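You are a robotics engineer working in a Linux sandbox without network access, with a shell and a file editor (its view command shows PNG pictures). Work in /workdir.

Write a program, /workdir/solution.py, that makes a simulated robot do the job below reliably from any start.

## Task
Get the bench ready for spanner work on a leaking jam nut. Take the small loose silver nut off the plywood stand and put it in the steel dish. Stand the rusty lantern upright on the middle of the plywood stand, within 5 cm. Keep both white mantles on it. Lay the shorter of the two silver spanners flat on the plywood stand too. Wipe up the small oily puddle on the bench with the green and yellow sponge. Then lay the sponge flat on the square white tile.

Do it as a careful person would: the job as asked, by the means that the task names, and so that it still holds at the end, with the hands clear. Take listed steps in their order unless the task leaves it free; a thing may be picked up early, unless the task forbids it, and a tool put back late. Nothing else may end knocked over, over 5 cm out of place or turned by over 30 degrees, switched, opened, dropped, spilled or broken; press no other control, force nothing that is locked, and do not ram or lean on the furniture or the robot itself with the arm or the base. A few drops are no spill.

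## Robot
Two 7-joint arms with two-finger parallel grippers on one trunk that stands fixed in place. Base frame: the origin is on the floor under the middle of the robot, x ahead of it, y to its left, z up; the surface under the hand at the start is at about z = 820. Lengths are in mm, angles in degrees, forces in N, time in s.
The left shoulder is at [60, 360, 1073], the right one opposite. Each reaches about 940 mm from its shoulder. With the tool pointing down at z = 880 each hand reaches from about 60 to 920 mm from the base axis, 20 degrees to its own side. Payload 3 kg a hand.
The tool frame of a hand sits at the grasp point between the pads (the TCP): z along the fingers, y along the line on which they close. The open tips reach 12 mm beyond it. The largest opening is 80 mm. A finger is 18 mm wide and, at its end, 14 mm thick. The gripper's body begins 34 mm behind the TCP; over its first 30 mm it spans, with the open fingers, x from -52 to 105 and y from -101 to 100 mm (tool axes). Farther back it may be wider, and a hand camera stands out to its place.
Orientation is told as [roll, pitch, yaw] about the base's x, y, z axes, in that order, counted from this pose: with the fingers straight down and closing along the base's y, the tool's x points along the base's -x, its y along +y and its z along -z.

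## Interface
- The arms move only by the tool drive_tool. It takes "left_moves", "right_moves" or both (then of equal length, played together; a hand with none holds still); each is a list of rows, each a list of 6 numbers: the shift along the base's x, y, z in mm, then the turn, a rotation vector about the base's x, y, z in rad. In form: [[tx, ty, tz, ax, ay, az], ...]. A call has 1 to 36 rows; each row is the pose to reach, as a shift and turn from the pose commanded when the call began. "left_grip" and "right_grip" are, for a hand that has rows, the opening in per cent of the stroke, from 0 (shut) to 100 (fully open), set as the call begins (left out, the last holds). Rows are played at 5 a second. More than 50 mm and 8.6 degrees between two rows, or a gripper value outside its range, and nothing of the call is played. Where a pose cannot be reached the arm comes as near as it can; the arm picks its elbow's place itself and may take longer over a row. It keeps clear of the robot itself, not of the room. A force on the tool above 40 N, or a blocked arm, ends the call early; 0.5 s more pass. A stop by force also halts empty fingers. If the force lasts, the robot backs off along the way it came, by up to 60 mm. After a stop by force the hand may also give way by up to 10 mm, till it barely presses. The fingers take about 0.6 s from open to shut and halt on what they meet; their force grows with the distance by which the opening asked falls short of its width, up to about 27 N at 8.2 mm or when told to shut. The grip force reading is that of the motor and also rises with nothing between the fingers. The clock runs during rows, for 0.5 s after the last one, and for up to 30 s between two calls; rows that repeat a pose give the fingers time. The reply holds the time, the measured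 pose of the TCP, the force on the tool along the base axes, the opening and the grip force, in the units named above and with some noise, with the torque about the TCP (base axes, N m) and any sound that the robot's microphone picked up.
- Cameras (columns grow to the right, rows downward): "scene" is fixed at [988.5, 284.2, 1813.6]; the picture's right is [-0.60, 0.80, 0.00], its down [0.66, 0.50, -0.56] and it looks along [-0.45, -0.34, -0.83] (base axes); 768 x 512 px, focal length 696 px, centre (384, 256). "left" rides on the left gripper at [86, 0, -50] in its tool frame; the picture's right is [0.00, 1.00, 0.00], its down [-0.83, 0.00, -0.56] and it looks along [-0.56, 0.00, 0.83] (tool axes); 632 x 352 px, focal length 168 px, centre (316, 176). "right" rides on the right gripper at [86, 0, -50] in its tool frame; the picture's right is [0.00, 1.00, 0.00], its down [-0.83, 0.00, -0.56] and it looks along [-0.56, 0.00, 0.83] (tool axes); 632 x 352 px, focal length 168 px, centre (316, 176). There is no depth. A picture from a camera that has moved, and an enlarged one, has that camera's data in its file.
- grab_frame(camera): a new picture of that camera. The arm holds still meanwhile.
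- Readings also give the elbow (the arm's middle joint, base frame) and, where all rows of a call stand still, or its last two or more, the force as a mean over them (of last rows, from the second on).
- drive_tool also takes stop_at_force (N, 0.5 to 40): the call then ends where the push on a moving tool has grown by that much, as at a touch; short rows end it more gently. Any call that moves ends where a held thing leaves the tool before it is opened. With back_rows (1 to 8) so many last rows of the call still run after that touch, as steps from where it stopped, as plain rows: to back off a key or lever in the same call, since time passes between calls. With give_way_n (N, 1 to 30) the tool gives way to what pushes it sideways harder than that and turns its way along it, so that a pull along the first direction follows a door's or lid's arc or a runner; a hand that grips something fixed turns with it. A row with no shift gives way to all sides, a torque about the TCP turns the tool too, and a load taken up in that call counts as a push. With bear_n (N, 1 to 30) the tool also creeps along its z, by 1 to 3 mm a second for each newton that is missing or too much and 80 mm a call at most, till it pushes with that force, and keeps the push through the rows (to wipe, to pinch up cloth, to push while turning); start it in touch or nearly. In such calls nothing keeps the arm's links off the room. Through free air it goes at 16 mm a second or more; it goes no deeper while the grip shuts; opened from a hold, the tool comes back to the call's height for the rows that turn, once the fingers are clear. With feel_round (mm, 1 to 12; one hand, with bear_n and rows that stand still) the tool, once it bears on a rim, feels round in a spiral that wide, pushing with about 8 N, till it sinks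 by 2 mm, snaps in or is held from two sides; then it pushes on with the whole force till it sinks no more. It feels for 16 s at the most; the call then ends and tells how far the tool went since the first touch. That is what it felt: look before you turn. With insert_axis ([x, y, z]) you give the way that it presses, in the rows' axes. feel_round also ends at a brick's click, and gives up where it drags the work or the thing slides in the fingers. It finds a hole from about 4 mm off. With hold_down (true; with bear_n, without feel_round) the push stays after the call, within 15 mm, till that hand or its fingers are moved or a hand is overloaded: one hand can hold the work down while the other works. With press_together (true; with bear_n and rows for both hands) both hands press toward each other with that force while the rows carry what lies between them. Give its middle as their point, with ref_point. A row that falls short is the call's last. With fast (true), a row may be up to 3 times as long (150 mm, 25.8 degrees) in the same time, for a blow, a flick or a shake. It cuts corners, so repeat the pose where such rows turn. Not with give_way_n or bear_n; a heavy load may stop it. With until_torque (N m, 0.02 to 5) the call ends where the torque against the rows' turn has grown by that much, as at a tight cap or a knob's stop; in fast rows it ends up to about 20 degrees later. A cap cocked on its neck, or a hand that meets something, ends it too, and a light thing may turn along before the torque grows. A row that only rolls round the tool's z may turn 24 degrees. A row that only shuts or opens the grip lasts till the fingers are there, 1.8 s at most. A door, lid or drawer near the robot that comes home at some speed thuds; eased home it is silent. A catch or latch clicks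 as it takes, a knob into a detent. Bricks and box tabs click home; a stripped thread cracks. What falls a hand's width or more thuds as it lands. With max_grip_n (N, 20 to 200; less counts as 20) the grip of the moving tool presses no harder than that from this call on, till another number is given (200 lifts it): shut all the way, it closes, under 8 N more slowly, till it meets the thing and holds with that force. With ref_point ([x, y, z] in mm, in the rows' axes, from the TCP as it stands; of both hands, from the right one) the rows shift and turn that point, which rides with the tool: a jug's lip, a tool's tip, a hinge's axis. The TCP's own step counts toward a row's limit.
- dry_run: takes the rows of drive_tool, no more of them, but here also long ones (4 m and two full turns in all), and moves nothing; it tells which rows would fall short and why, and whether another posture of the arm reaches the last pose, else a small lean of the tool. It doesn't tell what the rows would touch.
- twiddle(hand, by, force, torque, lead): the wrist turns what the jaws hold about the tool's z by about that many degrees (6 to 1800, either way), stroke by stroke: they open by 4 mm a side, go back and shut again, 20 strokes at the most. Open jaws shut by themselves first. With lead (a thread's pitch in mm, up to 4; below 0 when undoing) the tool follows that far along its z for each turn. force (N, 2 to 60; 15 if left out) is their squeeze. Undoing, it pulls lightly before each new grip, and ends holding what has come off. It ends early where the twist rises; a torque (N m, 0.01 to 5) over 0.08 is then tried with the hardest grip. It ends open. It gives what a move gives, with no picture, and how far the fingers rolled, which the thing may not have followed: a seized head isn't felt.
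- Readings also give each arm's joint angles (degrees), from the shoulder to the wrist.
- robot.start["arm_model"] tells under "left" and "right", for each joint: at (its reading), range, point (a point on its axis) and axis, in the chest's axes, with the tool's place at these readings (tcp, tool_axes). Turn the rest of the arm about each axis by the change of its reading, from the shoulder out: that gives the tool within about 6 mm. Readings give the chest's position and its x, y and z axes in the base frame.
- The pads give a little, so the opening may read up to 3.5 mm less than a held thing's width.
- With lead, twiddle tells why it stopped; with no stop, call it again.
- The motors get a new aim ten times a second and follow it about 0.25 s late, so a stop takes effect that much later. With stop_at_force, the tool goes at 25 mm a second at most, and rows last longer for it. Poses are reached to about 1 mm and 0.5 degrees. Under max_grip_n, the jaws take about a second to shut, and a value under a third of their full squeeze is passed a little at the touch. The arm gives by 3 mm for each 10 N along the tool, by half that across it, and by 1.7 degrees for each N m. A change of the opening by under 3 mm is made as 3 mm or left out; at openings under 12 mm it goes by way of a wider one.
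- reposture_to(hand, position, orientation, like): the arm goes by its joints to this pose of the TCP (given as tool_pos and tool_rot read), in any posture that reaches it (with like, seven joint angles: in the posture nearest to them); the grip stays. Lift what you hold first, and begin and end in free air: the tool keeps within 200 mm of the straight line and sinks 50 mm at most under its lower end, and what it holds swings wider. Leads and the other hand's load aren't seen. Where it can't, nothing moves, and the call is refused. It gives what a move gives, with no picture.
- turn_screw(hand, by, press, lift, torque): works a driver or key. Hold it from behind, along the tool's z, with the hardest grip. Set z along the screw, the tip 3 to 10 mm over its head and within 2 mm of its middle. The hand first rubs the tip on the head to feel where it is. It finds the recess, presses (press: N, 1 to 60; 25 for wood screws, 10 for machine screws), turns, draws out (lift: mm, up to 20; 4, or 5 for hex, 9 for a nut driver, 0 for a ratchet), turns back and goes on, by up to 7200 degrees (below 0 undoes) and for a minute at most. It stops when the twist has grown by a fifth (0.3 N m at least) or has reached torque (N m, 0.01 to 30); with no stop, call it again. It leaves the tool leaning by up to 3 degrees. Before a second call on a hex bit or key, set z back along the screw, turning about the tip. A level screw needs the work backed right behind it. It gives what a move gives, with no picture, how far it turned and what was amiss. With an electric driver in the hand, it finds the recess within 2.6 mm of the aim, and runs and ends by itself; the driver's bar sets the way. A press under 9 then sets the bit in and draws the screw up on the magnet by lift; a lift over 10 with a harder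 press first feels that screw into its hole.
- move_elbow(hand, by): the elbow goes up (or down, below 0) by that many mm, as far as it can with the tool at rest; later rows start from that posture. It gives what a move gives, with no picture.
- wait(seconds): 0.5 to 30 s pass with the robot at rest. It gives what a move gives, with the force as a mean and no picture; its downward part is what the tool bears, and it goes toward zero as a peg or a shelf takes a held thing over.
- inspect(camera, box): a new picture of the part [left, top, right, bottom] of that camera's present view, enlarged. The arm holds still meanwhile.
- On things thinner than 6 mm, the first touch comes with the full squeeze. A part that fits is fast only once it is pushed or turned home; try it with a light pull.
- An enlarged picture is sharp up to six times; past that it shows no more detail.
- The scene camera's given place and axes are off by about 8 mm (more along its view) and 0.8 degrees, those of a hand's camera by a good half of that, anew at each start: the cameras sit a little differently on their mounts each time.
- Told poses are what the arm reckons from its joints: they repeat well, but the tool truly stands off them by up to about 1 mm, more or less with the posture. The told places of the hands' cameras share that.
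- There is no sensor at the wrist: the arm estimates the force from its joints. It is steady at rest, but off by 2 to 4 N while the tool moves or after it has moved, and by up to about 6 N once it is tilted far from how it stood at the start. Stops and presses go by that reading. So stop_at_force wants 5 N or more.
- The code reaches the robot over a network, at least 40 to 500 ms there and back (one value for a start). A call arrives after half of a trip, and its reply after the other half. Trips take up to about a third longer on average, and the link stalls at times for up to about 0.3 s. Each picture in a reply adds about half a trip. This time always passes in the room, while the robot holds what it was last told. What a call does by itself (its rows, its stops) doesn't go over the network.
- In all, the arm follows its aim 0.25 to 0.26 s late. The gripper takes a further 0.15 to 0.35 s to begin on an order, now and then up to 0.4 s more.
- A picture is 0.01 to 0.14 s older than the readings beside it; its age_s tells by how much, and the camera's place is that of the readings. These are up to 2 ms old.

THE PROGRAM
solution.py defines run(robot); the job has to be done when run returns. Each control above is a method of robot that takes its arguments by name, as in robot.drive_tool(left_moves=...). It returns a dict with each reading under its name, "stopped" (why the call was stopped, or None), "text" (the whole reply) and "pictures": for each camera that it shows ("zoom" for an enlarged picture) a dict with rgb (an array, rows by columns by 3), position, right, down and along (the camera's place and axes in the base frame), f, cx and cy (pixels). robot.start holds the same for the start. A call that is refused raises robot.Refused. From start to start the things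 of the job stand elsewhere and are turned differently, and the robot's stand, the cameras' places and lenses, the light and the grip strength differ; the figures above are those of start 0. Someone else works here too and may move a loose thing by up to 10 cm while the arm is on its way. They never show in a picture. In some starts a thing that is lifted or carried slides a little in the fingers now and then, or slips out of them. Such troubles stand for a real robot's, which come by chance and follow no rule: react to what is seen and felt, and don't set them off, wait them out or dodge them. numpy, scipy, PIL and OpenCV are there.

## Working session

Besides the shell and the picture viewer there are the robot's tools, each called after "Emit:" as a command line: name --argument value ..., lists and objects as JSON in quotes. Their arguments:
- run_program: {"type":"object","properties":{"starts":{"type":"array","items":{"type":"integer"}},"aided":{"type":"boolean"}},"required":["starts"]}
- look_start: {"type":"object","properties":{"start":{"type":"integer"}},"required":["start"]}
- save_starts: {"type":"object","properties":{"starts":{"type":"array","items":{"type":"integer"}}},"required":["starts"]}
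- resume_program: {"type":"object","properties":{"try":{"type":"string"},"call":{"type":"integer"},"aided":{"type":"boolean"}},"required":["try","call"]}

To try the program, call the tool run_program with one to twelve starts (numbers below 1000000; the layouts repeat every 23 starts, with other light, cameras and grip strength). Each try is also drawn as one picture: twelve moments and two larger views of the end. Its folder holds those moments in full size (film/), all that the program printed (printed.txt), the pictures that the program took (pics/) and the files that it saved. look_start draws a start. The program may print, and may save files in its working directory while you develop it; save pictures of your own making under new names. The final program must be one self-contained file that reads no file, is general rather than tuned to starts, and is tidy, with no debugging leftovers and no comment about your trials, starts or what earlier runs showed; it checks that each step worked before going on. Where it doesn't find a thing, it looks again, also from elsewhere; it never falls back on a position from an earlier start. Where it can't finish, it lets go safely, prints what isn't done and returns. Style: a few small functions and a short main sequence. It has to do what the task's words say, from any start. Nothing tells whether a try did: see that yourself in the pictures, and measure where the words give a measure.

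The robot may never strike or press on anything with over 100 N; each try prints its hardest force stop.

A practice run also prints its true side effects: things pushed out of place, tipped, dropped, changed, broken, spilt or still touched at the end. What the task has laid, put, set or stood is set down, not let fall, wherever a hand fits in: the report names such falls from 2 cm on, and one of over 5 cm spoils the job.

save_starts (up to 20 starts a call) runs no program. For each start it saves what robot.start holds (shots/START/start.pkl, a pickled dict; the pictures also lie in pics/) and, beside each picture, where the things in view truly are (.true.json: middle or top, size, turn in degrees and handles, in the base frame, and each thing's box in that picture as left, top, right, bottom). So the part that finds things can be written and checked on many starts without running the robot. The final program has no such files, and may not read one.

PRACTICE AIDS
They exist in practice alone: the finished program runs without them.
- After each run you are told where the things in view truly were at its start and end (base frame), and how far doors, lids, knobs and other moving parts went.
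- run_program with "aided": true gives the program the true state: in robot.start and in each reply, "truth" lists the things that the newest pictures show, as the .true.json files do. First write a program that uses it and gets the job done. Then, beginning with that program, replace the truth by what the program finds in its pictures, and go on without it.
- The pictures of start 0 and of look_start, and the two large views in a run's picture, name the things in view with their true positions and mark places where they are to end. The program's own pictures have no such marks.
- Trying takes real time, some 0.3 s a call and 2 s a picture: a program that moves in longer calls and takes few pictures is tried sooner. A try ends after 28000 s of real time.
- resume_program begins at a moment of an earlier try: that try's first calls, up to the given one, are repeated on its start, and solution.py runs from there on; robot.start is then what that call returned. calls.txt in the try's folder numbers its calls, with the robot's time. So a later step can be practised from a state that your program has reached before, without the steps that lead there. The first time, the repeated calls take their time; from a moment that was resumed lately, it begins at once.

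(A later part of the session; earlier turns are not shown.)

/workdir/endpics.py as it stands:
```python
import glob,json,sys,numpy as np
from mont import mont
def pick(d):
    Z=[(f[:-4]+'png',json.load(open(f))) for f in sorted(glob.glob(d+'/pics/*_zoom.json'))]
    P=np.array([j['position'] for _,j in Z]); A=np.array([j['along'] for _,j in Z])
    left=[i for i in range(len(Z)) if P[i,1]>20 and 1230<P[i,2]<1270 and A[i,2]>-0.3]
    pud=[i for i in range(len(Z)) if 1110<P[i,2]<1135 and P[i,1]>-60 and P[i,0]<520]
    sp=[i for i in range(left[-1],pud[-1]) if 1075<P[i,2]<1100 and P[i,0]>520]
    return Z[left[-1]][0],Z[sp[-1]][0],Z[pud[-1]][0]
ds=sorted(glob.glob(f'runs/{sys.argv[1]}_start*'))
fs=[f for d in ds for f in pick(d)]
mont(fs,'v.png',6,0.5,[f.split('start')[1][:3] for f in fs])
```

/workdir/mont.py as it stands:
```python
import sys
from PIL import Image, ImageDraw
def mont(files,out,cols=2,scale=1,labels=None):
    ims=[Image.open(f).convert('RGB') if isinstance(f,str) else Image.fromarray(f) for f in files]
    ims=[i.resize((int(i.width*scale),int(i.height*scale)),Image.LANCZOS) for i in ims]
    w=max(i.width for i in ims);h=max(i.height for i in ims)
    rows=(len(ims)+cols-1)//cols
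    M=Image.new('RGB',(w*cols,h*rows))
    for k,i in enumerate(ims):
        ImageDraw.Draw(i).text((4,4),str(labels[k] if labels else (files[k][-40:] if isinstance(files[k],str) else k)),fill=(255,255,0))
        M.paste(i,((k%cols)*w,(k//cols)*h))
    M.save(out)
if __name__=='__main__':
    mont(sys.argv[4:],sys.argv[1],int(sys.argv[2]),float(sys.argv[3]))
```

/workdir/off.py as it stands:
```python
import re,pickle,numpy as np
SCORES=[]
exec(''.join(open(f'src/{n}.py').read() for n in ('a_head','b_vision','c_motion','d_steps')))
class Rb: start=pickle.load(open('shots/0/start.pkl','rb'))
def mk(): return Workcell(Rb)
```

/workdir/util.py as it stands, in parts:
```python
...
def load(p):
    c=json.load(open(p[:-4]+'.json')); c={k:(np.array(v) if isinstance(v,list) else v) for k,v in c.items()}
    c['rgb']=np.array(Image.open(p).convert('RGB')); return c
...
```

```bash
cd /workdir && python endpics.py 037 && cp v.png v2.png && md5sum solution.py runs/036_start700/solution.py runs/037_start722/solution.py && python - <<'E'
from off import *
import glob,json
from PIL import Image
L=[(708,6,700,-19),(700,101,700,81),(699,100,700,81),(695,101,700,81),(755,50,750,31),(748,4,750,-19),(751,98,750,81),(750,55,750,31),(689,50,700,31),(751,54,750,31),(795,55,800,31)]
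print([round(np.hypot(a-c,b-d)) for a,b,c,d in L])
# where the nut / spanner is seen in each close look
for d in ['037_start713','037_start715','037_start717','037_start719','037_start714','036_start707','036_start711']:
    out=[]
    for f in sorted(glob.glob(f'runs/{d}/pics/*_zoom.json')):
        j=json.load(open(f)); P=np.array(j['position'])
        if P[2]>1100: continue
        rgb=np.array(Image.open(f[:-4]+'png').convert('RGB'))
        ray=np.array(j['along'])+np.array(j['right'])*(rgb.shape[1]/2-j['cx'])/j['f']+np.array(j['down'])*(rgb.shape[0]/2-j['cy'])/j['f']
        z=890 if P[2]>1045 and j['f']>400 else 825
        c=P+ray*(z-P[2])/ray[2]
        out.append(f"{f[-13:-10]}:({c[0]:.0f},{c[1]:.0f},{z}) f{j['f']:.0f}")
    print(d,' '.join(out))
E
```

```text
1dea2d70a426743e7b5915a827bbeb8b  solution.py
1dea2d70a426743e7b5915a827bbeb8b  runs/036_start700/solution.py
1dea2d70a426743e7b5915a827bbeb8b  runs/037_start722/solution.py
[26, 20, 19, 21, 20, 23, 17, 24, 22, 23, 25]
037_start713 023:(783,31,890) f533 034:(351,-216,825) f261 037:(369,-220,825) f387 042:(716,13,890) f474 057:(349,-212,825) f261 058:(369,-220,825) f387 090:(315,-21,825) f282 104:(617,-54,825) f250 115:(285,90,825) f363 146:(719,-279,825) f293
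037_start715 014:(715,107,890) f510 027:(401,-216,825) f264 028:(422,-225,825) f400 033:(700,157,890) f497 053:(400,-213,825) f264 054:(423,-224,825) f397 086:(483,-45,825) f414 101:(612,-56,825) f252 111:(301,-39,825) f348 141:(752,-262,825) f277
037_start717 015:(670,73,890) f455 031:(424,-364,825) f320 032:(447,-365,825) f538 037:(661,2,890) f462 053:(425,-364,825) f318 054:(447,-364,825) f538 089:(395,-141,825) f389 104:(673,-154,825) f260 116:(381,30,825) f361 146:(779,-333,825) f270
037_start719 015:(791,11,890) f564 027:(419,-292,825) f277 028:(447,-293,825) f470 036:(771,106,890) f519 058:(684,-17,890) f474 074:(419,-295,825) f280 075:(446,-294,825) f477 110:(349,-108,825) f331 124:(675,-97,825) f267 135:(333,7,825) f323 164:(781,-263,825) f292
037_start714 016:(774,149,890) f543 039:(643,25,890) f481 053:(313,-261,825) f265 055:(347,-265,825) f448 060:(588,-35,890) f481 075:(314,-259,825) f264 076:(346,-265,825) f438 109:(327,36,825) f348 119:(320,36,825) f327 124:(327,34,825) f346 136:(627,-54,825) f269 146:(308,128,825) f408 176:(801,-286,825) f350
036_start707 014:(791,50,890) f696 036:(410,-501,825) f267 037:(441,-494,825) f435 073:(341,-160,825) f426 082:(336,-162,825) f359 087:(310,-116,825) f400 097:(309,-114,825) f392 102:(295,-114,825) f375 114:(619,-148,825) f268 126:(292,-68,825) f269 156:(677,-379,825) f305
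036_start711 013:(698,95,890) f466 028:(337,-410,825) f272 029:(365,-411,825) f462 034:(671,50,890) f448 050:(338,-410,825) f277 051:(367,-410,825) f474 082:(304,-177,825) f384 097:(626,-108,825) f251 109:(398,-104,825) f359 139:(752,-279,825) f265
```

View /workdir/v2.png

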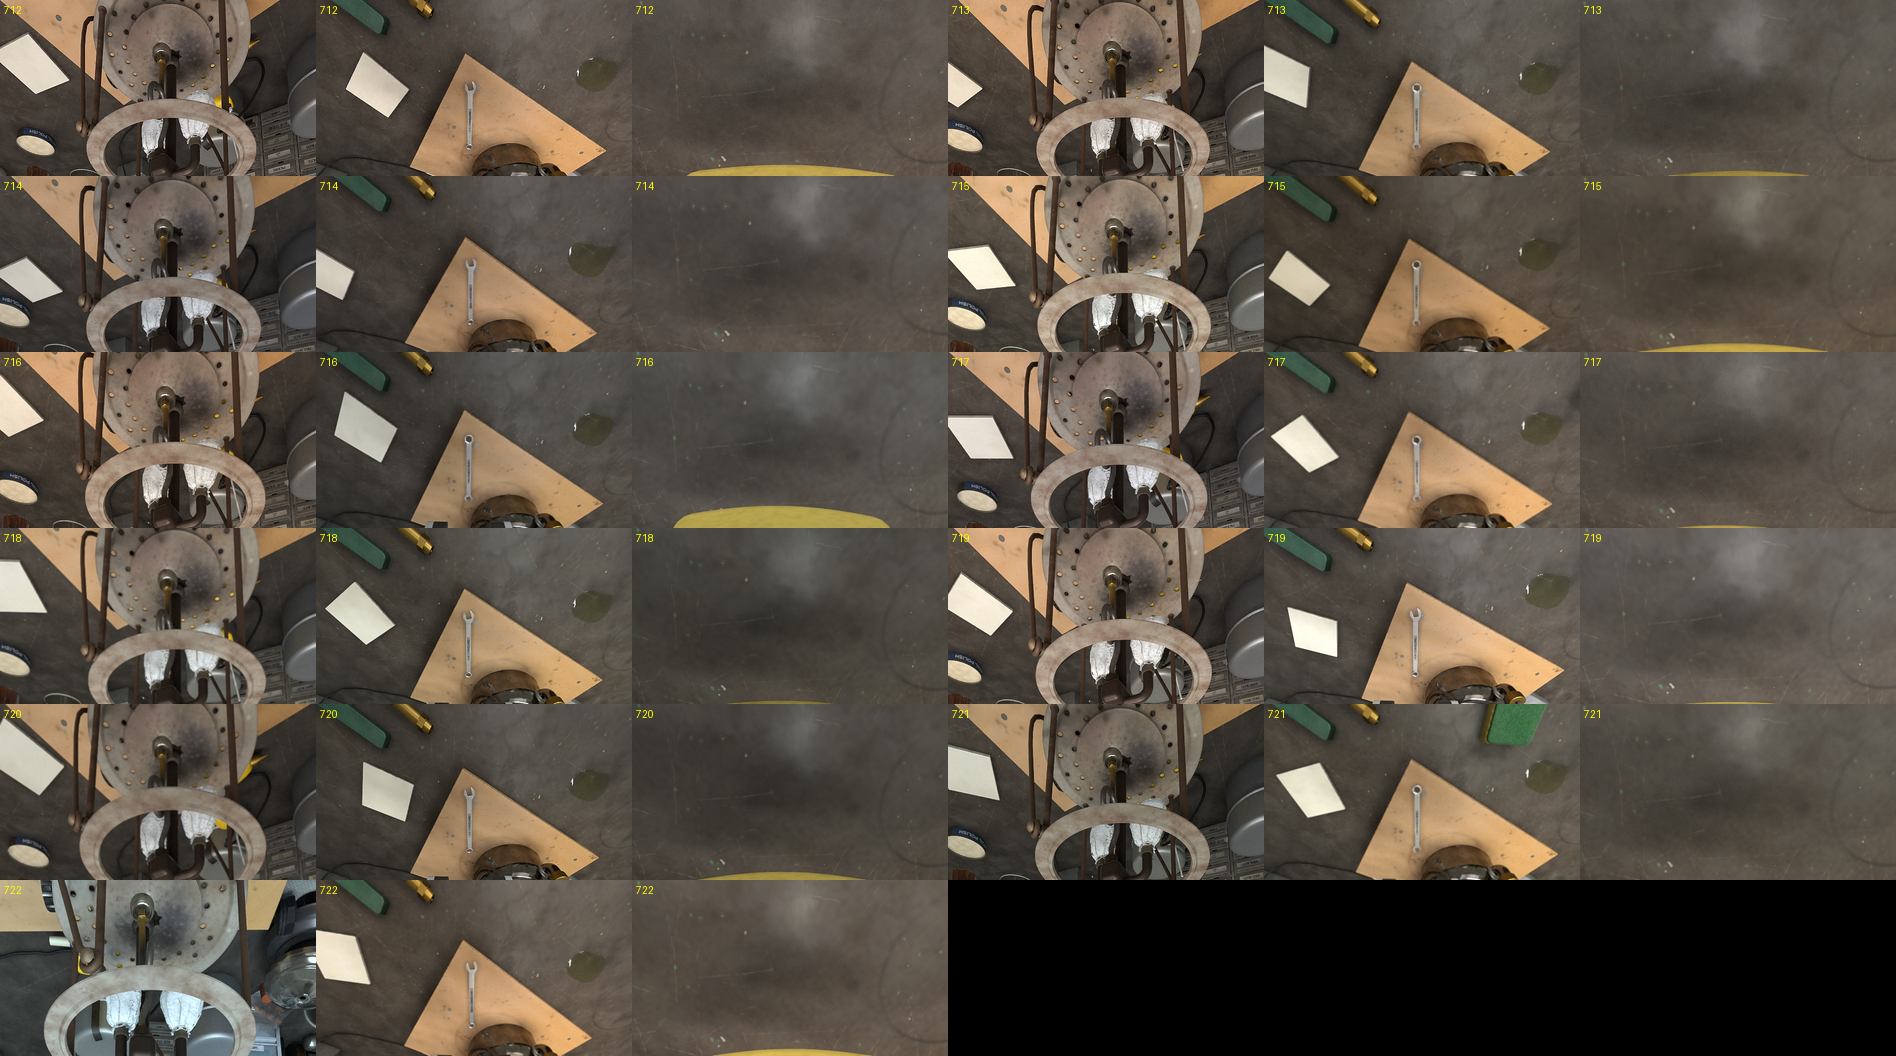

